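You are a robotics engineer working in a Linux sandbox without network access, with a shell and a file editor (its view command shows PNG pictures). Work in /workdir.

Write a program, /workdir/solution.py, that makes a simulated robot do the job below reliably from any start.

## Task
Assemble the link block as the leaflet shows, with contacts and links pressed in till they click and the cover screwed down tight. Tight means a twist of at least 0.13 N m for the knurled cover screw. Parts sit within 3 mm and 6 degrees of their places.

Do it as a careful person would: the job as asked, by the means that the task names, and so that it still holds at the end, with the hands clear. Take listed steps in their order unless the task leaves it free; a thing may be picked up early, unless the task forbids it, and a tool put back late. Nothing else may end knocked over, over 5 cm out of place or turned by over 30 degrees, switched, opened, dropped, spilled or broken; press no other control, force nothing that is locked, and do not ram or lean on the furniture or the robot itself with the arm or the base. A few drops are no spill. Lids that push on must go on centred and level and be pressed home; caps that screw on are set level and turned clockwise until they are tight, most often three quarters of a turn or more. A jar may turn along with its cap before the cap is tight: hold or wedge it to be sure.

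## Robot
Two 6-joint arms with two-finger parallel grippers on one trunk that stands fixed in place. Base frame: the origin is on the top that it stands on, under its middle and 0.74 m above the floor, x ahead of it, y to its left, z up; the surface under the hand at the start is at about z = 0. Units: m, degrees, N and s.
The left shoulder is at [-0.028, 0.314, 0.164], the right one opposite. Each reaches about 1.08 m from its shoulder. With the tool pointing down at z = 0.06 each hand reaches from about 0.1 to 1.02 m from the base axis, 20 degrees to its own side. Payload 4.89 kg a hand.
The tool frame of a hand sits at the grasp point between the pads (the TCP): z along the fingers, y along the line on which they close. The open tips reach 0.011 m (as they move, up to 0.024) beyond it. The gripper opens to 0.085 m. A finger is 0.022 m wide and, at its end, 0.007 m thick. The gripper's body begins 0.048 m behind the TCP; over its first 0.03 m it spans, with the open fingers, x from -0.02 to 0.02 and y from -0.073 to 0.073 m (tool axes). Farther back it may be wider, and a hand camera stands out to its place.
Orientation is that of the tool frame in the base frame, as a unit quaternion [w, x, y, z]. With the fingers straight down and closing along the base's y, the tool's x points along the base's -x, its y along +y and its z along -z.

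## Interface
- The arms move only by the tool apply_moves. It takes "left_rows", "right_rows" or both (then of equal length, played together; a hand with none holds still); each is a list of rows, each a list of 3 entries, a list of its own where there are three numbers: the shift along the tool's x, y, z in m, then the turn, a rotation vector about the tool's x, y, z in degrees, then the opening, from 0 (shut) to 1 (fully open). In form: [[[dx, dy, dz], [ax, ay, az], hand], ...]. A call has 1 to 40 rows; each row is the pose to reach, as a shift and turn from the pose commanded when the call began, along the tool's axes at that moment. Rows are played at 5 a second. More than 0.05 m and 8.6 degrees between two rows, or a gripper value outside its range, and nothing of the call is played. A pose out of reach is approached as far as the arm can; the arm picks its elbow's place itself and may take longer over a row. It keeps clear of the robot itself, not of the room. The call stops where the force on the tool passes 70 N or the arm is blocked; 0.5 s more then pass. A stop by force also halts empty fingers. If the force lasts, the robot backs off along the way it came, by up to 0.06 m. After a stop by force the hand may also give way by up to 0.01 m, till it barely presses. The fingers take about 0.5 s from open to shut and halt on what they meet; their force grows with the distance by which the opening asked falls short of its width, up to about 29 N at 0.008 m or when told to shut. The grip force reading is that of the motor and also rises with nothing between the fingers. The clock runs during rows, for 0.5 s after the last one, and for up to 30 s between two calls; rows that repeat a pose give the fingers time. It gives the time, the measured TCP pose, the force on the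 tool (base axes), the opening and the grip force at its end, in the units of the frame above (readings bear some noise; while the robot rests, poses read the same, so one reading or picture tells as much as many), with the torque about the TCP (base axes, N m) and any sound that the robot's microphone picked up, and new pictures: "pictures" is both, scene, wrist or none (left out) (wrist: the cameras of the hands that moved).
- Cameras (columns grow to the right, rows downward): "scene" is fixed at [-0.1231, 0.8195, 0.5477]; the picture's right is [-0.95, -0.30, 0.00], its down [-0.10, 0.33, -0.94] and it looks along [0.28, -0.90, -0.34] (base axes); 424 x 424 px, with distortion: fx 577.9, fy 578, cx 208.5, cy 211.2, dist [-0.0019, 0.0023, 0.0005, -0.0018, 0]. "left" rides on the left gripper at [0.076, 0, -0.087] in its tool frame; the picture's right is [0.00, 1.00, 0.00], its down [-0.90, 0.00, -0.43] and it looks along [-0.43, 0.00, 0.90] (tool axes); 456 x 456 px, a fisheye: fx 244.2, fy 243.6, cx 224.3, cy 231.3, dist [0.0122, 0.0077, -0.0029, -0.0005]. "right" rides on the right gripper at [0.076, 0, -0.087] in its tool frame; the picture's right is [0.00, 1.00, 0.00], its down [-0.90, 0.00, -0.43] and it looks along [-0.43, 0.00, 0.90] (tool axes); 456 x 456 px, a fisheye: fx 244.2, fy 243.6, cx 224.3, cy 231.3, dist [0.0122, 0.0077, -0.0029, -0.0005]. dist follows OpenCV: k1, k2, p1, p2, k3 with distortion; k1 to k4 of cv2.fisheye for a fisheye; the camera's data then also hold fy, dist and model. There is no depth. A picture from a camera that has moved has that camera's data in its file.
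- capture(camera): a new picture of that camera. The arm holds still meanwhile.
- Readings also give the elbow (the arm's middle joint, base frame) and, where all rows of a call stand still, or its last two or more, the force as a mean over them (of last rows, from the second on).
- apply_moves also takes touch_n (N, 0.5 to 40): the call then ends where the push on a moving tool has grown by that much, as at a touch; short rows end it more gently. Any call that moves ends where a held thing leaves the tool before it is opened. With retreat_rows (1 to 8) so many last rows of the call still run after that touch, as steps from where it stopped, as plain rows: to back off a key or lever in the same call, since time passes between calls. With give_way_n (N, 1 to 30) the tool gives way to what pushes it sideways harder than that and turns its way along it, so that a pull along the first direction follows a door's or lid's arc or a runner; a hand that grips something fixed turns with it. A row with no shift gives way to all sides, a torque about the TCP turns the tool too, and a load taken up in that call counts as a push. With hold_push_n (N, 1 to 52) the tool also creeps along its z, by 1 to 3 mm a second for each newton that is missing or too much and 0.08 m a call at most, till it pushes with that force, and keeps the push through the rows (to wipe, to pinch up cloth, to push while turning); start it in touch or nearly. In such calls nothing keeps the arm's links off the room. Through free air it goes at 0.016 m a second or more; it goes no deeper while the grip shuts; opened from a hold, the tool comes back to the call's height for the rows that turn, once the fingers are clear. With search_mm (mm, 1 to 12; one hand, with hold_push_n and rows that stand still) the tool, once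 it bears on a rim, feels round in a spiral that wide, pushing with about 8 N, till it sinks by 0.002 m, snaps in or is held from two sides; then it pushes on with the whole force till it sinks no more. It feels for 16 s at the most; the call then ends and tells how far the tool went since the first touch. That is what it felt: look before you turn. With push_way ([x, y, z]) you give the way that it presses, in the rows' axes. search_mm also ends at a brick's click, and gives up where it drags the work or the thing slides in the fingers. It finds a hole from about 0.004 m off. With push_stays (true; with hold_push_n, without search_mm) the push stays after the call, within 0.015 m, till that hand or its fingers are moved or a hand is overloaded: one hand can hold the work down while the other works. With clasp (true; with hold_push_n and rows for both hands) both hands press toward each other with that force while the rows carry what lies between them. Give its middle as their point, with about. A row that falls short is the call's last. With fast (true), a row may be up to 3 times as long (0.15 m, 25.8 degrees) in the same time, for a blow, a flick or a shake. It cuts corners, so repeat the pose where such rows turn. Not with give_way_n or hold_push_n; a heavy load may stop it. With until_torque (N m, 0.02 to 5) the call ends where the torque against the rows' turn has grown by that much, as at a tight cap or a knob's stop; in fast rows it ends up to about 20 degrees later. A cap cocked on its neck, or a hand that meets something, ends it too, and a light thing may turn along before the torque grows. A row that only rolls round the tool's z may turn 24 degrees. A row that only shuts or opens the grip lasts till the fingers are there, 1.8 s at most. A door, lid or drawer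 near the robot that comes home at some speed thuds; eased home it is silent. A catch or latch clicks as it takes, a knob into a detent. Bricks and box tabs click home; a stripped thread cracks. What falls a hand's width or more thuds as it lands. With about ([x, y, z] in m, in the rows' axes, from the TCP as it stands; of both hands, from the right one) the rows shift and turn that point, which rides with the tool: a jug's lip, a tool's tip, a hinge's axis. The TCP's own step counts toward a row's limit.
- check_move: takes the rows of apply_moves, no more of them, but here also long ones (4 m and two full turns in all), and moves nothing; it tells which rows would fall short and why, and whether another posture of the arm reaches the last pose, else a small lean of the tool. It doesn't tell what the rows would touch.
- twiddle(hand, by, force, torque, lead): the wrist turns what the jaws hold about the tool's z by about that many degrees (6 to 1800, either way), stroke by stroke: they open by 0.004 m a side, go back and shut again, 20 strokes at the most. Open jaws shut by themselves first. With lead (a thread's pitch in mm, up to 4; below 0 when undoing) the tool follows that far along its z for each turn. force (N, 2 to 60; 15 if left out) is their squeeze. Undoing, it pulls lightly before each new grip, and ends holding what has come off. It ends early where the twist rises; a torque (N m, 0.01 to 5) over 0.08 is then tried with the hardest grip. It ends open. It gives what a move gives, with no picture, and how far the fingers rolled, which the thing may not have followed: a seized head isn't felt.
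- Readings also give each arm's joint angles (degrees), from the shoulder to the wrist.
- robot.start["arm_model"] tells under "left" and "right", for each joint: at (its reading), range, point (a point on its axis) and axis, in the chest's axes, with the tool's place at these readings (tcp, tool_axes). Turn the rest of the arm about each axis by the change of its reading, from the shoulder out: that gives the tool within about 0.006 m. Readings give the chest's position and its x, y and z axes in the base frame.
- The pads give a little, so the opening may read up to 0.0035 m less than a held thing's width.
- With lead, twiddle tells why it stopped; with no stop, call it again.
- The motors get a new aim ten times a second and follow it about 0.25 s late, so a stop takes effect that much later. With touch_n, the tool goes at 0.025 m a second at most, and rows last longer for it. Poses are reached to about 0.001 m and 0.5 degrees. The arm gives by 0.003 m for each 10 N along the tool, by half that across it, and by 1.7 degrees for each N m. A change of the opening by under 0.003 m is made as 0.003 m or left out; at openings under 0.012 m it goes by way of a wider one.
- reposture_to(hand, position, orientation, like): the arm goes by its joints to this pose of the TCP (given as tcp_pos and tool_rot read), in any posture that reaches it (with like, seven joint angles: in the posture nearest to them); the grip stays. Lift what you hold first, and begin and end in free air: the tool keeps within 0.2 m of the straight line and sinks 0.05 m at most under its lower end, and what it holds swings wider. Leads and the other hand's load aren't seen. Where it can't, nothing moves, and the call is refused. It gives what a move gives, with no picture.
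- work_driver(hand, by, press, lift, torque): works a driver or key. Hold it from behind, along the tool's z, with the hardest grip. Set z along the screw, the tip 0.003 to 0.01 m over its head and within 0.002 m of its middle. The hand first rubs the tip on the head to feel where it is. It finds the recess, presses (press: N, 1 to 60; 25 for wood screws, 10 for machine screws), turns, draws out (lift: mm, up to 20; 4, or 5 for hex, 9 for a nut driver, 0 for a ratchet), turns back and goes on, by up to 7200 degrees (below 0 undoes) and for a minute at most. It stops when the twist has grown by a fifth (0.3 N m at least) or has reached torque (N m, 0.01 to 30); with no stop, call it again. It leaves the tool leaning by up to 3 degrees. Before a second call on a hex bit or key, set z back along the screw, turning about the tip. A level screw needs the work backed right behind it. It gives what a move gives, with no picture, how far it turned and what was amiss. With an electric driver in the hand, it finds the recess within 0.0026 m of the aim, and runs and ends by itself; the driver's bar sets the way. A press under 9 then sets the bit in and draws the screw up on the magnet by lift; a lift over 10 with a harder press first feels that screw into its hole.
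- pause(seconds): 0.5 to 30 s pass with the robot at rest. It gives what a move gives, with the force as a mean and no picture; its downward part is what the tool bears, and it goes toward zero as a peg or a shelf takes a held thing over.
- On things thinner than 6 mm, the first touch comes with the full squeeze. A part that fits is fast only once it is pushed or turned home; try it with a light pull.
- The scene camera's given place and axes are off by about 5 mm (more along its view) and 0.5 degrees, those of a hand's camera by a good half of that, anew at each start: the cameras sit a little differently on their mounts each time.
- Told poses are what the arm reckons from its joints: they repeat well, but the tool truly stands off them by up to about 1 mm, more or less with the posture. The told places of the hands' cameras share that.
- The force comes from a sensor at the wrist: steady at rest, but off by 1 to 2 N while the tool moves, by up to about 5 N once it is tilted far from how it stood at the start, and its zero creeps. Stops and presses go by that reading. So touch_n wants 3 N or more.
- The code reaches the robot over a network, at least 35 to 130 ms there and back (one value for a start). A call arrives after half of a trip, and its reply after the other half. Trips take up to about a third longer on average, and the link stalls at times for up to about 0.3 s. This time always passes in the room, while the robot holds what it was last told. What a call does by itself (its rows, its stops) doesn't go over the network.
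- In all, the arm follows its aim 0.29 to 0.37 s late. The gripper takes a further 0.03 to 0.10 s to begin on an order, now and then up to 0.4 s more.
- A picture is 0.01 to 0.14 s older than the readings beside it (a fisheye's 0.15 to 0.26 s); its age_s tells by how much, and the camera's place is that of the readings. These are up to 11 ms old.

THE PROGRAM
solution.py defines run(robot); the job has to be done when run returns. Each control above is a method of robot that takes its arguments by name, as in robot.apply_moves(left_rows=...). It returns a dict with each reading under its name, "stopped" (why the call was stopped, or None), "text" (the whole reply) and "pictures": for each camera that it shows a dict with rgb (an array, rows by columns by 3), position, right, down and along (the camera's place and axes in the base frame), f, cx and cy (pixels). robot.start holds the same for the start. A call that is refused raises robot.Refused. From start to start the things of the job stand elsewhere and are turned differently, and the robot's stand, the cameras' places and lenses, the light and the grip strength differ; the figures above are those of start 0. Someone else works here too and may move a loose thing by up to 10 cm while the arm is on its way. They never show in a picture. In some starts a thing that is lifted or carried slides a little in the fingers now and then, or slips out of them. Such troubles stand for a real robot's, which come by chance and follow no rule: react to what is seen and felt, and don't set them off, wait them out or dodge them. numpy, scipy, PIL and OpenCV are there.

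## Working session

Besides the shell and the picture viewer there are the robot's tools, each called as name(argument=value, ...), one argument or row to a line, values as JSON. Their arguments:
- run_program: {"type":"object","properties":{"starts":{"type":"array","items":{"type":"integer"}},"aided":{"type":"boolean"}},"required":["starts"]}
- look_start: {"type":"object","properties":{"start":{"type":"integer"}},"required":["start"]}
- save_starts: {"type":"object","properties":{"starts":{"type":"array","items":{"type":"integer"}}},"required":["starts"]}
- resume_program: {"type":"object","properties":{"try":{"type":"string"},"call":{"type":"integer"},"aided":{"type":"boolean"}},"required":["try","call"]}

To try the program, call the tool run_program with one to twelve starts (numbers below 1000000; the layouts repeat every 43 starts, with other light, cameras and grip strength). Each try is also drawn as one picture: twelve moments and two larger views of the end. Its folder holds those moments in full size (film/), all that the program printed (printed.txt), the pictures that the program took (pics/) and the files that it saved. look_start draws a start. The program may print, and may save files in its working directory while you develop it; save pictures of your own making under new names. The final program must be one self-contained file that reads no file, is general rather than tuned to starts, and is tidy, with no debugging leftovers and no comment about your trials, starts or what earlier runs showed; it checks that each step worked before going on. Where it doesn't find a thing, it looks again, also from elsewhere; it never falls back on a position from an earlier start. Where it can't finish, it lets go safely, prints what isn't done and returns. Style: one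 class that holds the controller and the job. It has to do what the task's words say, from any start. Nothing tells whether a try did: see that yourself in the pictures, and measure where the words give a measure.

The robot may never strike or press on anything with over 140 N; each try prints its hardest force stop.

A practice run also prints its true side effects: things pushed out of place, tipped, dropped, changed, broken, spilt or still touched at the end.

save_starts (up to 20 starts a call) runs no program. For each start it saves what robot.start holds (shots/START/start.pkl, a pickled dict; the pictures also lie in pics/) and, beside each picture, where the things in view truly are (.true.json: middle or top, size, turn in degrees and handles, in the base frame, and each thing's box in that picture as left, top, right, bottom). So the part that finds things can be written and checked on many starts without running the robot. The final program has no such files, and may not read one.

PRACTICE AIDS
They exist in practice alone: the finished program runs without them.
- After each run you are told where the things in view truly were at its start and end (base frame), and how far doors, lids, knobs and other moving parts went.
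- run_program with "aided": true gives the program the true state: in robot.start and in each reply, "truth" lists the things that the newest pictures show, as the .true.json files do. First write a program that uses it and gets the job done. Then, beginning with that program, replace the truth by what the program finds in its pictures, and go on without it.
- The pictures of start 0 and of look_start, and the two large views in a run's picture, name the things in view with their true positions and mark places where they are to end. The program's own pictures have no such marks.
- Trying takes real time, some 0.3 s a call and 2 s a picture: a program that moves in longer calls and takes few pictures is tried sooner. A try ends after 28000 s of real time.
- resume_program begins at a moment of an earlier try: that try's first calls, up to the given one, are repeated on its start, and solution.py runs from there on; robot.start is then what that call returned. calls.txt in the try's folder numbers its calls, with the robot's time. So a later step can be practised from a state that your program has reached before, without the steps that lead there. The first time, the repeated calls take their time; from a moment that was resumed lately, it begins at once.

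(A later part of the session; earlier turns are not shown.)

```bash
cd /workdir; ls; wc -l dev/final.py; sed -n 1,420p dev/final.py
```

```text
dev
pics
runs
shots
solution.py
start0
tools
v
1166 dev/final.py
"""Assembles the link block: contacts, links, barriers, cover and cover screws.

The left arm does the work and finds everything with its wrist camera; the right
arm is folded out of its way. A thing's pose is (x, y, z, yaw), its frame has x
pointing away from the robot, and a hand pose is (x, y, z, yaw, lean) of the
point between the fingertips. Units are m, N and degrees.
"""
from itertools import product
from types import SimpleNamespace

import cv2
import numpy as np
from scipy.optimize import least_squares, linear_sum_assignment
from scipy.spatial.transform import Rotation

TIP = 0.0238                                  # fingertips beyond the TCP
CAMERA = np.array([0.076, 0, -0.087 - TIP])   # wrist camera from the fingertips, tool axes
CLEAR = 0.125                                 # fingertip height that clears all the work
HUB = np.array([0.27, -0.2, 0.15])            # free air over the middle of the kit
SLIDE = 0.014                                 # how far a part may have slid down in the fingers
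FINE = 0.0006                                 # cell of the maps in which a loose part is measured

# The kit: places on the base and on the two trays.
SOCKETS = [(x, y) for x in (0.022, -0.022) for y in (0.04, 0, -0.04)]   # back row first
PHASES = {'red': (0, 0.04), 'yellow': (0, 0), 'blue': (0, -0.04)}
GROOVES = [(0, 0.02), (0, -0.02)]
POSTS = [(0, 0.07), (0, -0.07)]
CONTACT_HOLES = [(x, y) for y in (-0.033, 0.033) for x in (0.06, 0, -0.06)]
LINK_SLOTS = [(-0.0526, y) for y in (0.046, 0, -0.046)]
BARRIER_SLOTS = [(0.0497, 0.046), (0.0497, 0.0038)]
SCREW_HOLES = [(0.0235, -0.0442), (0.0776, -0.0442)]

# Shapes, as solids stacked on the z axis: size in x and y, bottom, top, and whether it is round.
SHAPES = {'contact': [(0.012, 0.012, 0, 0.018, 1), (0.013, 0.0165, 0.018, 0.04, 0)],
          'link': [(0.064, 0.003, 0, 0.015, 0), (0.024, 0.014, 0.013, 0.03, 0)],
          'barrier': [(0.076, 0.003, 0, 0.042, 0)],
          'screw': [(0.006, 0.006, 0, 0.009, 1), (0.014, 0.014, 0.009, 0.0125, 1), (0.02, 0.02, 0.0125, 0.0235, 1)],
          'post': [(0.0135, 0.0135, 0.033, 0.073, 1)],
          'base': [(0.084, 0.164, 0, 0.033, 0)],
          'cover': [(0.054, 0.164, 0.022, 0.026, 0), (0.018, 0.018, 0.026, 0.041, 1)],
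          'stand': [(0.06, 0.125, 0, 0.022, 0)],
          'right arm': [(0.155, 0.155, 0, 0.12, 1)],
          'contact tray': [(0.186, 0.130, 0, 0.016, 0)],
          'link tray': [(0.201, 0.136, 0, 0.016, 0)]}
TRAY_TOP = 0.016
COVER_RISE = 0.047   # from its stand to the posts
# How high the foot of each kind of part stands in its tray and in the block.
FEET = {'contact': (0.004, 0.011), 'link': (0.008, 0.035), 'barrier': (0.006, 0.025), 'screw': (0.006, 0.0625)}
# Ways to hold each kind: the line on which the fingers close, the width, the stretch
# of z that they may touch, and the size across.
X, Y, Z = np.eye(3)
HOLDS = {'contact': [(X, 0.013, 0.018, 0.04, 0.022), (Y, 0.0165, 0.018, 0.04, 0.022), (Z, 0.04, 0.02, 0.02, 0.016)],
         'link': [(X, 0.024, 0.015, 0.03, 0.017), (Y, 0.014, 0.015, 0.03, 0.024), (X, 0.064, 0, 0.015, 0.015),
                  (Z, 0.03, 0.015, 0.015, 0.024)],
         'barrier': [(X, 0.076, 0, 0.042, 0.02), (Y, 0.003, 0.025, 0.042, 0.025), (Z, 0.042, 0.021, 0.021, 0.022)],
         'screw': [(X * np.cos(a) + Y * np.sin(a), 0.02, 0.0125, 0.0235, 0.014) for a in np.radians((0, 45, 90, 135))]
         + [(Z, 0.0235, 0.012, 0.012, 0.014)]}

# Colour, outline and height by which each thing is first picked out, and the widest gap in its colour.
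OUTLINES = {'base': ('blue', (0.084, 0.164), 0.033, 0.048),
            'contact tray': ('green', (0.186, 0.130), 0.012, 0.008),
            'link tray': ('green', (0.201, 0.136), 0.012, 0.008),
            'cover': ('amber', (0.054, 0.164), 0.026, 0.028)}
OVERVIEWS = [(0.36, -0.2, 0.23, 0, 0), (0.34, -0.08, 0.28, 0, 0),
             (0.34, -0.3, 0.24, 0, 0), (0.24, -0.2, 0.3, -90, 0)]

# Kinds of model edge, the mix of colours in which each one brightens outward, and
# whether it shows on a thing's near side (1), its far side (-1) or on both (0).
RIM, BROW, FOOT, HOLE, LINE, WARM_RIM, WARM_FOOT, KNOB = range(8)
CHANNELS = np.array([[0.33] * 3, [-0.6] * 3] + [[0.33] * 3] * 3 + [[-0.7, 0, 0.7]] * 2 + [[0.7, 0, -0.7]])
SIDES = np.array([-1, 1, 1, 0, 0, -1, 1, -1])


class LinkBlockAssembler:

    def __init__(self, robot):
        self.robot = robot
        self.state = robot.start
        self.opening = {'left': 0.3, 'right': 0.1}
        self.picture = None
        self.grey = None
        self.mount = np.zeros(6)
        self.level = 0.0
        self.models = self.edge_models()
        self.poses = {'right arm': np.r_[robot.start['arm_model']['right']['point'][0][:2], 0, 0]}
        self.raised = dict.fromkeys(OUTLINES, 0.0)
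        self.clicked = False
        self.popped = False
        self.held = None
        self.parts = [SimpleNamespace(kind=kind, tray=tray, slot=slot, place=place, fitted=False)
                      for kind, tray, slots, places in (('contact', 'contact tray', CONTACT_HOLES, SOCKETS),
                                                        ('link', 'link tray', LINK_SLOTS, PHASES.values()),
                                                        ('barrier', 'link tray', BARRIER_SLOTS, GROOVES),
                                                        ('screw', 'link tray', SCREW_HOLES, POSTS))
                      for slot, place in zip(slots, places)]
        self.random = np.random.default_rng(0)
        self.aim = {hand: self.tool(hand) for hand in self.opening}

    # ---------------------------------------------------------------- motion

    @staticmethod
    def attitude(yaw, lean):
        """Tool axes; a positive lean tips the wrist toward the camera's side."""
        return Rotation.from_euler('ZY', [yaw, 180 - lean], degrees=True).as_matrix()

    @staticmethod
    def turn(yaw):
        c, s = np.cos(np.radians(yaw)), np.sin(np.radians(yaw))
        return np.array([[c, -s], [s, c]])

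    def tool(self, hand='left'):
        w, x, y, z = self.state[hand + '_tool_rot']
        return np.array(self.state[hand + '_tcp_pos']), Rotation.from_quat([x, y, z, w]).as_matrix()

    def here(self, hand='left'):
        tcp, axes = self.tool(hand)
        yaw = (np.degrees(np.arctan2(-axes[0, 1], axes[1, 1])) + 225) % 360 - 225
        return np.r_[tcp + axes[:, 2] * TIP, yaw, -np.degrees(np.arcsin(axes[2, 0]))]

    def rows(self, path, opening, hand='left'):
        tcp, axes = self.aim[hand]
        rows = []
        for pose in path:
            goal = self.attitude(*pose[3:])
            shift = axes.T @ (pose[:3] - goal[:, 2] * TIP - tcp)
            swing = Rotation.from_matrix(axes.T @ goal).as_rotvec(degrees=True)
            rows.append([shift.tolist(), swing.tolist(), opening])
        return rows

    @staticmethod
    def line(start, goal, step, swing):
        way = np.asarray(goal) - start
        count = int(max(np.linalg.norm(way[:3]) / step, np.linalg.norm(way[3:]) / swing)) + 1
        return [start + way * (i + 1) / count for i in range(count)]

    def note(self, reply):
        self.state = reply
        self.picture = reply.get('pictures', {}).get('left')
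        for line in reply['text'].split('\n'):
            if line.startswith('heard'):
                self.clicked = 'pop' not in line and (self.clicked or 'snap' in line)
                self.popped = self.popped or 'pop' in line
        return reply['stopped']

    def play(self, rows, hand='left', **options):
        """Plays rows and keeps track of the pose that the arm was last told."""
        stopped = self.note(self.robot.apply_moves(**{hand + '_rows': rows}, **options))
        (tcp, axes), (real_tcp, real_axes) = self.aim[hand], self.tool(hand)
        way = axes @ rows[-1][0]
        if stopped and "row's line" in stopped:
            self.aim[hand] = tcp + way * ((real_tcp - tcp) @ way) / (way @ way), axes
        elif stopped or 'hold_push_n' in options:
            self.aim[hand] = real_tcp, real_axes
        else:
            tcp, axes = tcp + way, axes @ Rotation.from_rotvec(rows[-1][1], degrees=True).as_matrix()
            share = 0.25 if np.linalg.norm(way) > 0.005 and 'touch_n' not in options else 0
            self.aim[hand] = (tcp + share * (real_tcp - tcp),
                              Rotation.from_matrix(np.stack([axes, real_axes])).mean([1 - share, share]).as_matrix())
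        if self.held and ('left the tool' in (stopped or '') or self.state['left_opening'] < 0.0015):
            self.held = None
            raise LookupError('it slipped out of the fingers')
        return stopped

    def move(self, goal, look=False, step=0.045, hand='left'):
        """Goes to a hand pose through free air."""
        path = self.line(self.here(hand), goal, step, 8)
        while path:
            part, path = path[:20], path[20:]
            rest = [] if path else part[-1:] * (3 if look else 1)
            options = {'pictures': 'wrist'} if look and not path else {}
            stopped = self.play(self.rows(part + rest, self.opening[hand], hand), hand, **options)
            if stopped and 'left the tool' in stopped:
                path = self.line(self.here(hand), goal, step, 8)
            elif stopped:
                raise RuntimeError(f'the {hand} arm was stopped: {stopped}')

    def rise(self, height=CLEAR):
        pose = self.here()
        if pose[2] < height - 0.004:
            pose[2] = height
            self.move(pose, step=0.02)

    def travel(self, goal, look=True, height=CLEAR):
        """Goes up, across and down to a hand pose."""
        goal = np.array(goal, float)
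        if np.abs(self.here() - goal)[:2].max() > 0.006 or np.abs(self.here() - goal)[3:].max() > 4:
            self.rise(height)
            if goal[2] < height - 0.004:
                self.move(np.r_[goal[:2], height, goal[3:]])
        self.move(goal, look)

    def feel(self, shift, force, step=0.004):
        """Shifts the hand until it meets that force; tells whether it did."""
        way = self.aim['left'][1].T @ shift
        count = min(int(np.linalg.norm(way) / step) + 1, 38)
        rows = [[(way * min(i + 1, count) / count).tolist(), [0, 0, 0], self.opening['left']]
                for i in range(count + 1)]
        return bool(self.play(rows, touch_n=force))

    def lower(self, height, force, step=0.004):
        return self.feel([0, 0, height - self.here()[2]], force, step)

    def fingers(self, opening):
        self.opening['left'] = opening
        self.play([[[0, 0, 0], [0, 0, 0], opening]] * 2)
        return self.state['left_opening']

    def reaches(self, *poses):
        """Whether the hand can go through these poses, with the fingers as open as they now are."""
        start, path = self.here(), []
        for pose in poses:
            path += self.line(start, pose, 0.1, 45)
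            start = path[-1]
        return 'every row is in reach' in self.robot.check_move(left_rows=self.rows(path, self.opening['left']))['text']

    # ---------------------------------------------------------------- vision

    @staticmethod
    def edge_models():
        """Edge points of each thing: x, y, z, outward normal and kind."""
        def box(centre, size, z, kind, margin=0.0025, pitch=0.004):
            points = []
            for axis in (0, 1):
                half = size[1 - axis] / 2 - margin
                for t in np.linspace(-half, half, int(2 * half / pitch) + 2) if half > 0 else ():
                    for normal in np.eye(2)[[axis, axis]] * [[1], [-1]]:
                        points.append([*(centre + normal * size[axis] / 2 + t * normal[::-1]), z, *normal, kind])
            return points

        def ring(centre, diameter, z, kind):
            angles = np.linspace(0, 2 * np.pi, 20, endpoint=False)
            return [[*(centre + n * diameter / 2), z, *n, kind] for n in np.c_[np.cos(angles), np.sin(angles)]]

        def tray(size):
            return box((0, 0), size, 0.016, RIM, 0.008, 0.006) + box((0, 0), size, 0, FOOT, 0.008, 0.006)

        models = {
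            'base': [box((0, 0), (0.0839, 0.1637), 0.033, kind, 0.005) for kind in (RIM, BROW)]
            + [ring(at, 0.006, 0.073, HOLE) + ring(at, 0.0135, 0.069, WARM_RIM) for at in POSTS]
            + [box(at, (0.0147, 0.018), 0.033, HOLE, 0.003) for at in SOCKETS]
            + [box(at, (0.077, 0.0048), 0.033, HOLE, 0.003, 0.005) for at in GROOVES],
            'contact tray': [tray((0.1858, 0.130))] + [ring(at, 0.0265, 0.016, LINE) for at in CONTACT_HOLES],
            'link tray': [tray((0.2012, 0.136))]
            + [box(at, (0.0686, 0.0186), 0.016, LINE) for at in LINK_SLOTS]
            + [box(at, (0.0809, 0.0078), 0.016, LINE, pitch=0.006) for at in BARRIER_SLOTS]
            + [ring(at, 0.0245, 0.016, LINE) for at in SCREW_HOLES],
            'cover': [box((0, 0), (0.0537, 0.1637), z, kind, 0.006) for z, kind in ((0.026, WARM_RIM), (0.022, WARM_FOOT))]
            + [ring((0, 0), 0.018, 0.041, KNOB)]}
        return {name: np.vstack(parts) for name, parts in models.items()}

    def camera(self, picture=None, mount=None):
        """A picture with the camera's place corrected for how it sits on its mount."""
        picture = picture or self.picture
        mount = self.mount if mount is None else mount
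        u, _, v = np.linalg.svd(np.stack([picture['right'], picture['down'], picture['along']], 1))
        return dict(picture, place=picture['position'] + u @ v @ mount[:3],
                    axes=u @ v @ Rotation.from_rotvec(mount[3:], degrees=True).as_matrix())

    @staticmethod
    def project(camera, points):
        x, y, z = np.moveaxis((points - camera['place']) @ camera['axes'], -1, 0)
        radius = np.hypot(x, y) + 1e-12
        angle = np.arctan2(radius, z)
        scale = angle * np.polyval([*camera['dist'][3::-1], 1], angle ** 2) / radius
        return np.stack([camera['cx'] + camera['f'] * x * scale, camera['cy'] + camera['fy'] * y * scale], -1)

    @staticmethod
    def in_sight(camera, pixels):
        """Whether pixels lie in the image circle and above the fingers."""
        u, v = pixels[..., 0] - camera['cx'], pixels[..., 1] - camera['cy']
        return (np.hypot(u, v) < 255) & (np.abs(u) < 220) & (v > -227) & (v < 21)

    def colours(self, camera, pixels):
        """Colours at these pixels, with the bench as (1, 1, 1)."""
        pixels = pixels.astype(np.float32)
        return cv2.remap(camera['rgb'].astype(np.float32), pixels[..., 0], pixels[..., 1], cv2.INTER_CUBIC,
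                         borderMode=cv2.BORDER_REPLICATE) / (1 if self.grey is None else self.grey)

    def top_view(self, centre, size, cell, yaw=0):
        """The newest picture laid onto a level plane: colours, what is in sight, and x, y."""
        camera = self.camera()
        spans = [np.arange(-int(s / cell / 2), int(s / cell / 2) + 1) * cell for s in size]
        xy = np.stack(np.meshgrid(*spans, indexing='ij'), -1) @ self.turn(yaw).T + centre[:2]
        pixels = self.project(camera, np.dstack([xy, np.full(xy.shape[:2], centre[2])]))
        return self.colours(camera, pixels), self.in_sight(camera, pixels), xy

    @staticmethod
    def likeness(image, colour):
        """From -1 to 1, how much each pixel has that colour."""
        r, g, b = np.moveaxis(np.log(np.maximum(image, 0) + 0.04), -1, 0)
        margins = {'green': (g - r - 0.12, g - b - 0.02), 'blue': (b - r - 0.25, b - g - 0.12),
                   'amber': (r - b - 0.7, r - g - 0.25), 'brass': (r - b - 0.25, r - g), 'metal': (r - b - 0.25, 1),
                   'red': (r - g - 0.55, 0.4 + b - g), 'yellow': (g - b - 0.6, r - g)}
        return np.clip(np.minimum(*margins[colour]) * 10, -1, 1)

    def rectangles(self, score, size, cell, border, count):
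        """The best places (row, column, yaw, score) for a rectangle with a clear border."""
        reach = int((np.hypot(*size) / 2 + border) / cell) + 2
        grid = np.stack(np.meshgrid(*[np.arange(-reach, reach + 1) * cell] * 2, indexing='ij'), -1)
        yaws, maps = np.arange(-90, 90, 3), []
        for yaw in yaws:
            gap = (np.abs(grid @ self.turn(yaw)) - np.array(size) / 2).max(-1)
            inside = np.clip(0.5 - gap / cell, 0, 1)
            kernel = inside * (1 + (gap > -border)) - (1 - inside) * (gap < border)
            maps.append(cv2.filter2D(score.astype(np.float32), -1, (kernel / np.abs(kernel).sum()).astype(np.float32),
                                     borderType=cv2.BORDER_CONSTANT))
        best, which, places = np.max(maps, 0), np.argmax(maps, 0), []
        for _ in range(count):
            i, j = np.unravel_index(best.argmax(), best.shape)
            places.append((i, j, yaws[which[i, j]], best[i, j]))
            cv2.circle(best, (int(j), int(i)), int(0.7 * min(size) / cell), -1, -1)
        return places

    def placed(self, model, pose):
        return np.c_[model[:, :2] @ self.turn(pose[3]).T, model[:, 2]] + pose[:3]

    def profiles(self, camera, model, pose, reach):
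        """Edge strength across each visible model point, in quarter pixels out to reach."""
        points = self.placed(model, pose)
        outward = np.c_[model[:, 3:5] @ self.turn(pose[3]).T, np.zeros(len(model))]
        pixels, kind = self.project(camera, points), model[:, 5].astype(int)
        facing = ((camera['place'] - points) * outward).sum(1) > 0
        shown = self.in_sight(camera, pixels) & (SIDES[kind] != np.where(facing, -1, 1))
        if shown.sum() < 25:
            return None
        points, outward, pixels, kind = points[shown], outward[shown], pixels[shown], kind[shown]
        along = self.project(camera, points + np.cross(outward, [0, 0, 1e-4])) - pixels
        along /= np.linalg.norm(along, axis=1, keepdims=True)
        normal = along[:, ::-1] * [-1, 1]
        normal *= np.sign((normal * (self.project(camera, points + outward * 1e-4) - pixels)).sum(1))[:, None]
        across = pixels[:, None] + np.arange(-reach - 2, reach + 2.01, 0.25)[:, None] * normal[:, None]
        colour = sum(self.colours(camera, across + k * along[:, None]) for k in (-1.2, 0, 1.2)) / 3
        level = (colour * CHANNELS[kind][:, None]).sum(2)
        before, after = level[:, :-16], level[:, 16:]
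        ridge = 2 * level[:, 8:-8] - np.maximum(before, after) - (before + after) / 2
        strength = np.where((kind == LINE)[:, None], ridge, level[:, 12:-4] - level[:, 4:-12])
        return model[shown], pixels, normal, strength

    def edges(self, camera, model, pose, reach):
        """The picture's edges next to the model's: points, pixels, normals, and how many were sought."""
        found = self.profiles(camera, model, pose, reach)
        if found is None:
            return None
        model, pixels, normal, strength = found
        peak = strength.argmax(1)
        inner = np.clip(peak, 1, strength.shape[1] - 2)
        a, b, c = (strength[np.arange(len(peak)), inner + k] for k in (-1, 0, 1))
        offset = (inner + np.clip(0.5 * (a - c) / np.minimum(a - 2 * b + c, -1e-9), -1, 1)) / 4 - reach
        clear = (peak == inner) & (b > 0.035)
        if clear.sum() < 15:
            return None
        return model[clear], (pixels + offset[:, None] * normal)[clear], normal[clear], (model[:, 3:5] ** 2).sum(0)

    def misfit(self, camera, edges, pose):
        return ((self.project(camera, self.placed(edges[0], pose)) - edges[1]) * edges[2]).sum(1)

    def fit(self, name, pose):
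        """Fits a thing's edges to the newest picture; gives its pose and the share that agree."""
        camera, model, pose = self.camera(), self.models[name], np.array(pose, float)
        height = pose[2]
        grid = np.stack(np.meshgrid(*[np.linspace(-1, 1, n) for n in (17, 17, 1, 9)]), -1).reshape(-1, 4)
        for span in np.array([[0.008, 0.008, 0, 4], [0.002, 0.002, 0, 1]]):
            found = self.profiles(camera, model, pose, 20)
            if found is None:
                return pose, 0
            votes = np.clip(found[3] / 0.1, 0, 1) ** 2 / 2 + np.clip(found[3] / 0.5, 0, 1)
            votes = cv2.GaussianBlur(votes, (0, 0), span[0] * 300, sigmaY=0.01)
            slopes = np.stack([self.misfit(camera, found, pose + d / 100) * 100 for d in np.diag(span)])
            index = np.clip(np.rint((grid @ slopes + 20) * 4).astype(int), 0, votes.shape[1] - 1)
            pose += grid[votes[np.arange(len(votes)), index].sum(1).argmax()] * span
        for reach in (2, 1.5):
            found = self.edges(camera, model, pose, reach)
            if found is None:
                return pose, 0
            stiffness = 1e4 if name == 'cover' else 1000
            pose = least_squares(lambda p: np.r_[self.misfit(camera, found, p), [(p[2] - height) * stiffness] * 4],
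                                 pose, loss='cauchy', f_scale=0.4, x_scale=[1e-3, 1e-3, 1e-3, 1]).x
        agree = np.abs(self.misfit(camera, found, pose)) < 0.8
        return pose, min((found[0][agree, 3:5] ** 2).sum(0) / (found[3] + 5))

    def search(self, name):
        """Looks for a thing all over the newest picture."""
        colour, size, z, gap = OUTLINES[name]
        image, shown, xy = self.top_view(np.array([0.32, -0.22, z + self.raised[name]]), (0.56, 0.8), 0.0025)
        disc = cv2.getStructuringElement(cv2.MORPH_ELLIPSE, (int(gap / 0.0025),) * 2)
        patches = cv2.morphologyEx(np.where(shown, self.likeness(image, colour), -1), cv2.MORPH_CLOSE, disc) * shown
        fits = [self.fit(name, [*xy[i, j], self.level + self.raised[name], yaw + flip])
                for i, j, yaw, score in self.rectangles(patches, size, 0.0025, 0.008, 2)
                for flip in ((0, 180) if name == 'link tray' else (0,)) if score > 0.1]
        pose, share = max(fits, key=lambda f: f[1], default=(None, 0))
        self.log('search', name, pose, share)
        return pose if share > 0.32 else None

    def find(self, name):
        """Finds a thing anew, from one overview after another."""
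        for overview in OVERVIEWS:
            self.travel(overview)
            if self.grey is None:
                image, shown, _ = self.top_view(np.array([0.3, -0.2, 0]), (0.36, 0.6), 0.004)
                light = image[shown].mean(1)
                self.grey = np.median(image[shown][light > np.median(light)], 0)
            pose = self.search(name)
            if pose is not None:
                self.poses[name] = pose
                return
        raise RuntimeError(f'the {name} was not found')

    def confirm(self, name):
        """Measures a thing in the newest picture; false if it has moved and had to be found anew."""
        known = self.poses[name]
        pose, share = self.fit(name, [*known[:2], self.level + self.raised[name], known[3]])
        self.log('confirm', name, pose, share)
        if share < 0.22 or np.abs(pose - known)[:2].max() > 0.005 or abs(pose[3] - known[3]) > 3:
            self.find(name)
            return False
        self.poses[name] = pose
        return True

    def spot(self, name, at, z, yaw=0, lean=0):
        """The hand pose over a place on a thing."""
```

```bash
cd /workdir; sed -n 420,820p dev/final.py
```

```text
        """The hand pose over a place on a thing."""
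        pose = self.poses[name]
        return np.r_[pose[:2] + self.turn(pose[3]) @ at, pose[2] + z, pose[3] + yaw, lean]

    def hover(self, name, at, z, yaw=0, lean=0, height=CLEAR):
        """Hovers over a place on a thing until the thing is seen to be there."""
        if name not in self.poses:
            self.find(name)
        for _ in range(5):
            self.travel(self.spot(name, at, z, yaw, lean), height=height)
            if self.confirm(name):
                return
        raise RuntimeError(f'the {name} could not be made out from close by')

    def under_camera(self, at, yaw, lean=0, short=0):
        """The place for the fingertips that brings the camera over a place, less so much."""
        offset = (self.attitude(yaw, lean) @ CAMERA)[:2]
        return at - offset * (1 - short / np.linalg.norm(offset))

    def calibrate(self):
        """Finds how the camera sits on the hand, from views of the base on several sides."""
        for _ in range(3):
            self.find('base')
            views = []
            for yaw, lean, z, short in ((0, 0, 0.11, 0.03), (-180, 0, 0.11, 0.03), (-180, 25, 0.14, 0.12),
                                        (-90, 20, 0.11, 0.1), (0, -20, 0.11, 0)):
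                self.travel(self.spot('base', self.under_camera((0, 0), yaw, lean, short), z, yaw, lean), height=z)
                pose = self.search('base')
                edges = pose is not None and self.edges(self.camera(), self.models['base'], pose, 1.5)
                if edges:
                    views.append((self.picture, edges))
            if len(views) < 4:
                continue

            def misfits(x):
                return [self.misfit(self.camera(picture, x[:6]), edges, x[6:]) for picture, edges in views]

            scale = np.array([0.006] * 3 + [0.6] * 3 + [1, 1, 0.003, 1000])
            x = np.r_[self.mount, self.poses['base']]
            for tolerance in (10, 0.4):
                x = least_squares(lambda x: np.concatenate(misfits(x) + [x / scale]), x, loss='cauchy',
                                  f_scale=tolerance, x_scale=[1e-3] * 3 + [1] * 3 + [1e-3] * 3 + [1]).x
            self.log('calibrate', x, [np.median(np.abs(m)) for m in misfits(x)])
            if max(np.median(np.abs(m)) for m in misfits(x)) < 0.7:
                self.mount, self.poses['base'], self.level = x[:6], x[6:], x[8]
                return
        raise RuntimeError('the camera could not be calibrated on the base')

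    def fill(self, at, size):
        """Drops the edges of the base that a part now hides."""
        model = self.models['base']
        self.models['base'] = model[(np.abs(model[:, :2] - at) > np.array(size) / 2).any(1) | (model[:, 5] != HOLE)]

    def log(self, *a):
        pass

    # -------------------------------------------------------------- handling

    def take(self, goal, width, opening, slack=0.0018):
        """Lowers the open hand from its hover, grips a thing of that width and lifts it."""
        self.opening['left'] = opening
        self.move(np.r_[goal[:2], self.here()[2], goal[3:]])
        blocked = self.lower(goal[2], 6) and self.here()[2] > goal[2] + 0.003
        if blocked or abs(self.fingers(0) - width) > min(slack, width / 2):
            self.fingers(opening)
            raise LookupError('the fingers missed it')
        self.held = goal, opening
        self.feel([0, 0, 0.02], 15)
        self.rise()

    def release(self, opening):
        self.held = None
        self.fingers(opening)

    def insert(self, goal, depth, force):
        """Lowers the held part into a place so deep, feeling for the way in; tells whether it is in."""
        self.move(goal + [0, 0, depth + SLIDE, 0, 0], step=0.02)
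        self.lower(goal[2] - 0.006, min(force, 8), 0.003)
        caught = False
        if self.here()[2] > goal[2] + depth / 2:
            caught = 'it sank' in (self.play([[[0, 0, 0], [0, 0, 0], 0]] * 3, hold_push_n=max(force, 9), search_mm=6,
                                             push_way=(self.tool()[1].T @ [0, 0, -1]).tolist()) or '')
        self.log('insert', self.here() - goal, self.clicked, caught)
        return self.here()[2] < goal[2] + (SLIDE if caught else depth / 2)

    def put_back(self):
        """Sets the held part down where it was taken from."""
        goal, opening = self.held
        self.travel(goal + [0, 0, 0.04, 0, 0], look=False)
        self.insert(goal, 0.008, 5)
        self.release(opening)
        self.rise()

    def install(self, name, at, z, yaw, lean, depth, force, view):
        """Carries the held part to its place on a thing and lets go of it there."""
        for _ in range(3):
            self.hover(name, np.add(at, view[:2]), view[2], yaw, lean)
            goal = self.spot(name, at, z, yaw, lean)
            self.move(np.r_[goal[:2], self.here()[2], goal[3:]])
            if self.insert(goal, depth, force):
                return self.release(self.held[1])
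            self.rise()
        self.put_back()
        raise LookupError('it does not go in')

    def press(self, at, top, force):
        """Presses on a part of the block with shut fingertips; gives how far it stands proud."""
        goal = self.spot('base', at, top, -90)
        above = goal + [0, 0, 0.016, 0, 0]
        self.rise(above[2])
        self.opening['left'] = 0
        self.move(above)
        self.lower(goal[2] - 0.014, force, 0.002)
        proud = self.here()[2] - goal[2]
        self.log('press', proud, self.clicked)
        self.move(above, step=0.01)
        return proud

    def click_home(self, part):
        top = FEET[part.kind][1] + SHAPES[part.kind][-1][3]
        for force in (30, 40):
            proud = self.press(part.place, top, force)
            if self.clicked and proud < 0.0025:
                break
        if abs(proud) > 0.0028:
            raise LookupError('it is not home')

    # --------------------------------------------- a part that has gone astray

    @staticmethod
    def corners(kind):
        """The corners of each solid of a shape, eight round for a round one."""
        angles = np.radians(np.arange(22.5, 360, 45))
        outlines = np.array([[-1, -1], [-1, 1], [1, 1], [1, -1]] * 2), 1.04 * np.c_[np.cos(angles), np.sin(angles)]
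        return np.array([[(*(point * (x, y) / 2), z) for point in outlines[shape] for z in (bottom, top)]
                         for x, y, bottom, top, shape in SHAPES[kind]])

    def frame(self, name, at=(0, 0), z=0, yaw=0):
        """The axes and origin of a shape that stands upright on a thing."""
        spot = self.spot(name, at, z, yaw)
        return Rotation.from_euler('z', spot[3], degrees=True).as_matrix(), spot[:3]

    def solids(self, kind, frame):
        return list(self.corners(kind) @ frame[0].T + frame[1])

    def things(self, *names):
        return [solid for name in names for solid in self.solids(name, self.frame(name))]

    def seats(self, part):
        """A part's frames in its tray and in the block."""
        in_tray, in_block = FEET[part.kind]
        return self.frame(part.tray, part.slot, in_tray), self.frame('base', part.place, in_block)

    def standing(self, but):
        """The solids of the right arm's foot, the cover, the posts and all parts but one."""
        return sum([self.solids('post', self.frame('base', at)) for at in POSTS]
                   + [self.solids(part.kind, self.seats(part)[part.fitted]) for part in self.parts if part is not but],
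                   self.things('cover', 'right arm'))

    def bounds(self):
        """How far the kit reaches ahead, to the right and to the left."""
        corners = np.vstack(self.things('base', 'contact tray', 'link tray'))
        return self.things('base')[0][:, 0].max() + 0.01, corners[:, 1].min(), corners[:, 1].max()

    @staticmethod
    def paint(image, outlines, value):
        """Fills the hull of each set of (row, column) points."""
        for points in outlines:
            hull = cv2.convexHull(np.rint(points[:, ::-1] * 16).astype(np.int32))
            cv2.fillConvexPoly(image, hull, value, shift=4)
        return image

    def relief(self, solids):
        """A function that gives the height of bench, trays, base and these solids under any points."""
        heights, corner = np.full((1000, 1100), self.level, np.float32), np.array([-0.1, -0.7])
        solids = solids + self.things('base', 'contact tray', 'link tray', 'stand')
        for solid in sorted(solids, key=lambda solid: solid[:, 2].max()):
            self.paint(heights, [(solid[:, :2] - corner) * 1000], float(solid[:, 2].max()))

        def height(points):
            cells = np.clip(np.rint((points[..., :2] - corner) * 1000).astype(int), 0, (999, 1099))
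            return heights[cells[..., 0], cells[..., 1]]
        return height

    def evidence(self, part, centre, size, cell):
        """Where the newest picture shows the part's colours (1), shows others (-1) or may hide it (0).

        Also gives a function that finds points in that map, and the map's x, y."""
        image, shown, xy = self.top_view(np.r_[centre[:2], TRAY_TOP], size, cell)
        eye = self.camera()['place']

        def cells(points):
            spread = (eye[2] - TRAY_TOP) / (eye[2] - points[..., 2:])
            return (eye[:2] + (points[..., :2] - eye[:2]) * spread - xy[0, 0]) / cell

        def covered(solids, margin):
            mask = self.paint(np.zeros(shown.shape, np.uint8), map(cells, solids), 1)
            return cv2.dilate(mask, np.ones((2 * round(margin / cell) + 1,) * 2)) > 0

        image = cv2.GaussianBlur(image, (0, 0), 0.7)
        light = image.mean(-1)
        shown &= ~covered(self.standing(part), 3 * cell)
        if part.kind == 'barrier':
            tint = np.ptp(np.log(np.maximum(image, 0) + 0.04), axis=-1)
            kit = covered(self.things('base', 'contact tray', 'link tray'), 0.002)
            bench, kit = np.float32(shown & ~kit), cv2.erode(np.uint8(kit), np.ones((2 * round(0.004 / cell) + 1,) * 2))
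            level = np.log(np.maximum(light, 0.05)).astype(np.float32)
            around = [cv2.GaussianBlur(layer, (0, 0), 0.02 / cell) + 1e-6 for layer in (level * bench, bench)]
            score = np.where(kit, light * 10 - 2, (level - around[0] / around[1]) * 14 - 1.1)
            score = np.clip(np.minimum(2 - tint * 10, score), -1, 1) * (kit + 0.45 * bench)
        else:
            score = np.maximum(self.likeness(image, 'metal'), np.clip(light * 10 - 14.5, -1, 1))
            if part.kind == 'contact':
                score = cv2.morphologyEx(score, cv2.MORPH_CLOSE, np.ones((int(0.005 / cell),) * 2))
            if part.kind == 'link':
                score = np.maximum(score, np.minimum(self.likeness(image, 'blue'), ~covered(self.things('base'), 0.003)))
        return (score * shown).astype(np.float32), cells, xy

    def settle(self, part, views, guess):
        """Fits a part's silhouette to several views; gives its frame and how well it fits."""
        middle = np.array([0, 0, SHAPES[part.kind][-1][3] / 2])
        corners = self.corners(part.kind) - middle
        area = np.ptp(corners, axis=1)[:, 0] @ np.ptp(corners, axis=1)[:, 2] / FINE ** 2
        ground = self.relief([])

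        def covers(score, outlines):
            return cv2.sumElems(score * self.paint(np.zeros(score.shape, np.uint8), outlines, 1))[0] / area

        def rate(poses):
            axes = Rotation.from_rotvec(poses[:, 3:]).as_matrix()
            points = np.einsum('nij,skj->nski', axes, corners) + poses[:, None, None, :3]
            floor = ground(points)
            gap = (points[..., 2] - floor).min((1, 2))
            for _, seat in self.seats(part):
                seated = np.linalg.norm((poses[:, :3] - axes @ middle - seat)[:, :2], axis=1) < 0.006
                gap = np.where(seated, np.minimum(points[..., 2].min((1, 2)) - seat[2], np.maximum(gap, 0)), gap)
            points[..., 2] = np.maximum(points[..., 2], floor)
            match = np.mean([[covers(score, outlines) for outlines in cells(points)] for score, cells, _ in views], 0)
            flat = np.exp((np.abs(axes[:, 2]).max(1) - 1) / 0.005)
            return match - 0.08 * np.tanh(np.abs(gap) / 0.004) + 15 * np.minimum(gap, 0) + 0.05 * flat

        places = np.c_[self.random.uniform(-0.025, 0.025, (8000, 2)) + guess, self.random.uniform(0, 0.08, 8000)]
        support = sum(cv2.remap(cv2.GaussianBlur(np.maximum(score, 0), (0, 0), middle[2] / 2 / FINE),
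                                *cells(places[None]).astype(np.float32).T[::-1], cv2.INTER_LINEAR)
                      for score, cells, _ in views)
        poses = np.c_[self.random.normal(0, 0.005, (3000, 3)) + places[support.argmax()],
                      Rotation.random(3000, self.random).as_rotvec()]
        scores = rate(poses)
        for count, size in zip(np.geomspace(100, 4, 30).astype(int), np.geomspace(1, 0.05, 30)):
            steps = self.random.normal(0, size, (count * 14, 6)) * (self.random.random((count * 14, 6)) < 0.5)
            steps[::14] = 0
            poses = np.repeat(poses[np.argsort(-scores)[:count]], 14, 0)
            turns = Rotation.from_rotvec(poses[:, 3:]) * Rotation.from_rotvec(steps[:, 3:] * 0.5)
            poses = np.c_[poses[:, :3] + steps[:, :3] * 0.005, turns.as_rotvec()]
            scores = rate(poses).reshape(count, 14)
            poses, scores = poses.reshape(count, 14, 6)[np.arange(count), scores.argmax(1)], scores.max(1)
        best = poses[scores.argmax()]
        axes = Rotation.from_rotvec(best[3:]).as_matrix()
        points = corners @ axes.T + best[:3]
        return (axes, best[:3] - axes @ middle), np.mean([covers(np.clip(score * 2.5, -1, 1), cells(points))
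                                                          for score, cells, _ in views])

    def look_at(self, spot, offset, z):
        """Takes a picture of a spot, with the camera as near to that offset from it as it can be."""
        ahead, right, _ = self.bounds()
        view = np.r_[self.under_camera(spot + offset, -90, 20), z, -90, 20]
        view[:2] = np.clip(view[:2], (0.1, right + 0.03), (ahead, 0.1))
        for _ in range(8):
            if self.reaches(view + [0, 0, 0.02, 0, 0], view):
                break
            view[:2] += (HUB[:2] - view[:2]) / 6
        self.travel(view, height=min(z, CLEAR))

    def locate(self, part, near):
        """Finds a part wherever it lies, trying what is nearest first."""
        self.opening['left'] = 0
        size = (2 * np.abs(self.corners(part.kind)).max() + 0.06,) * 2
        tried = []
        for overview in [None] + OVERVIEWS:
            if overview:
                self.travel(overview)
            else:
                self.look_at(near, (0, 0.06), 0.17)
            score, _, xy = self.evidence(part, (0.32, -0.22), (0.6, 0.72), 0.0015)
            patches = cv2.morphologyEx((score > 0).astype(np.uint8), cv2.MORPH_OPEN, np.ones((3, 3)))
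            _, _, stats, middles = cv2.connectedComponentsWithStats(patches)
            spots = [xy[int(row), int(column)] for (column, row), area in zip(middles[1:], stats[1:, 4]) if area > 30]
            spots = [spot for spot in spots if all(np.linalg.norm(spot - other) > 0.02 for other in tried)]
            for spot in sorted(spots, key=lambda spot: np.linalg.norm(spot - near))[:2]:
                views = []
                for offset in ((-0.11, 0.04), (0, 0.13), (0.11, 0.04)):
                    self.look_at(spot, offset, 0.11)
                    views.append(self.evidence(part, spot, size, FINE))
                frame, match = self.settle(part, views, spot)
                self.log('locate', spot, frame[1], frame[0][:, 2], frame[0][:, 0], match)
                if match > 0.28:
                    return frame
                tried.append(spot)
        raise RuntimeError(f'a {part.kind} that went astray was not found')

    @staticmethod
    def retraction(width):
        """How far the fingertips stand back when they are so far apart."""
        return 0.0128 * (max(width - 0.012, 0) / 0.073) ** 2

    def hand_points(self, width):
        """Points on the outside of the hand as it opens from a grip so wide: tool axes, from the fingertips."""
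        side, end, points = width / 2, self.retraction(width), []
        for xs, ys, backs, pitch in (((-0.011, 0.011), (side + 0.001, side + 0.012), (end, end + 0.007), 0.003),
                                     ((-0.011, 0.011), (side + 0.001, side + 0.02), (end + 0.007, 0.04), 0.004),
                                     ((-0.02, 0.02), (side, side + 0.035), (0.04, 0.06), 0.005),
                                     ((-0.02, 0.02), (0, 0.073), (0.06, 0.102), 0.006),
                                     ((-0.04, 0.04), (0, 0.04), (0.102, 0.3), 0.01),
                                     ((0.06, 0.092), (0, 0.016), (0.104, 0.14), 0.006)):
            grid = np.stack(np.meshgrid(*[np.linspace(a, b, int((b - a) / pitch) + 2) for a, b in (xs, ys, backs)],
                                        indexing='ij'), -1)
            points += [face.reshape(-1, 3) * (1, sign, -1) for face in (grid[0], grid[-1], grid[:, :, 0])
                       for sign in (1, -1)]
        return np.vstack(points)

    def clearance(self, part, width, own=(), lying=None):
        """A function that tells how much higher a hand pose has to be to touch nothing.

        Beyond the kit, only the room about a part that lies there counts as free."""
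        height, points = self.relief(self.standing(part) + list(own)), self.hand_points(width)
        margins = 0.0007 - 0.04 * (points[:, 2] + self.retraction(width))
        ahead, right, left = self.bounds()
        if lying is not None:
            x, y, _ = np.vstack(self.solids(part.kind, lying)).T
            ahead, right, left = max(ahead, x.max() + 0.025), min(right, y.min()), max(left, y.max() + 0.025)

        def shortfall(pose):
            world = points @ self.attitude(*pose[3:]).T + pose[:3]
            x, y, z = world.T
            beyond = np.maximum.reduce([(x - ahead) * 3, (y < right - 0.004) * 0.5, (y > left) * 0.09])
            lean = np.radians(abs(pose[4]))
            wrist = pose[2] + 0.266 * np.cos(lean) - 0.1 * np.sin(lean)
            return max((np.maximum(height(world), np.where(beyond > 0, beyond, -1)) + margins - z).max(), 0.117 - wrist, 0)
        return shortfall

    def grips(self, part, frame):
        """Clear ways to grip a part as it lies, and how each would hold it once the fingers have squared it."""
        axes, origin = frame
        if part.kind == 'screw' and abs(axes[2, 2]) < 0.95:
            axes = axes @ Rotation.from_euler('z', np.arctan2(-axes[2, 0], axes[2, 1])).as_matrix()
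        grips, skews = [], (0, 22, -22, 45, -45)[:5 if part.kind == 'screw' else 3]
        for (way, width, bottom, top, girth), skew in product(HOLDS[part.kind], skews):
            closing = axes @ way
            yaw = np.degrees(np.arctan2(-closing[0], closing[1])) + skew
            squaring = Rotation.align_vectors([self.attitude(yaw, 0)[:, 1]], [closing])[0]
            span = width * np.cos(squaring.magnitude()) + girth * np.sin(squaring.magnitude())
            if abs(closing[2]) > 0.55 or span > 0.08:
                continue
            held = squaring.as_matrix() @ axes
            foot = origin + (axes - held)[:, 2] * (bottom + top) / 2
            line = foot + np.outer(np.linspace(bottom, top, 15), held[:, 2])
            wider = [solid for solid in self.solids(part.kind, frame) if np.ptp(solid @ closing) > width + 0.003]
            shortfall, end = self.clearance(part, max(span, width), wider, frame), self.retraction(width)
            for flip, lean, z in product((0, 180), range(-50, 46, 5), np.arange(bottom, top + 0.005, 0.004)):
                tool = self.attitude(yaw + flip, lean)
                pose = np.r_[foot + held[:, 2] * z + tool[:, 2] * (end + 0.004), (yaw + flip + 225) % 360 - 225, lean]
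                pose[2] += shortfall(pose)
                x, _, along = ((line - pose[:3]) @ tool).T
                inside = np.clip(np.minimum(0.011 - np.abs(x), -along - end) / 0.003, 0, 1)
                firmness = min(inside.mean() * max(top - bottom, 0.008) / 0.01, 1)
                if firmness > 0.3:
                    grips.append(SimpleNamespace(pose=pose, width=width, opening=min((span + 0.01) / 0.085, 1), skew=skew,
                                                 merit=firmness - squaring.magnitude() - lean ** 2 / 20000,
                                                 axes=tool.T @ held, foot=tool.T @ (foot - pose[:3])))
        return grips

    def transfers(self, part, grips, targets, allowance):
        """Grips that can bring a part to within so much above one of these frames, best first, with the end pose."""
        options, shortfalls = [], {}
        for grip, (target, origin) in product(grips, targets):
            tool = target @ grip.axes.T
            lean = np.degrees(np.arctan2(-tool[2, 0], -tool[2, 2]))
            if abs(tool[2, 1]) < 0.05 and -55 < lean < 50:
                yaw = (np.degrees(np.arctan2(-tool[0, 1], tool[1, 1])) + 225) % 360 - 225
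                end = np.r_[origin - tool @ grip.foot, yaw, np.clip(lean, -50, 45)]
                merit = grip.merit - lean ** 2 / 20000 - abs(yaw - grip.pose[3]) / 2000 + min(target[2, 2], 0)
                options.append((merit + self.random.normal(0, 0.03), grip, end))
        for _, grip, end in sorted(options, key=lambda option: -option[0]):
            if grip.width not in shortfalls:
                shortfalls[grip.width] = self.clearance(part, grip.width)
            lift = shortfalls[grip.width](end)
            if lift <= allowance:
                yield grip, end + [0, 0, lift, 0, 0]

    def approach(self, pose):
        """Waypoints from the hub to above a hand pose; the hand turns while it is upright."""
        return [np.r_[HUB, pose[3], 0], np.r_[pose[:2], HUB[2], pose[3:]]]

    def reachable(self, transfers):
        """The first of these transfers that the arm can make."""
        known = {}
        for grip, end in transfers:
            for goal in (grip.pose, end):
                key = (*np.round(goal[:2] / 0.03), *np.round(goal[3:] / 5))
                if key not in known:
                    known[key] = self.reaches(*self.approach(goal), goal, goal + [0, 0, 0.05, 0, 0])
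```

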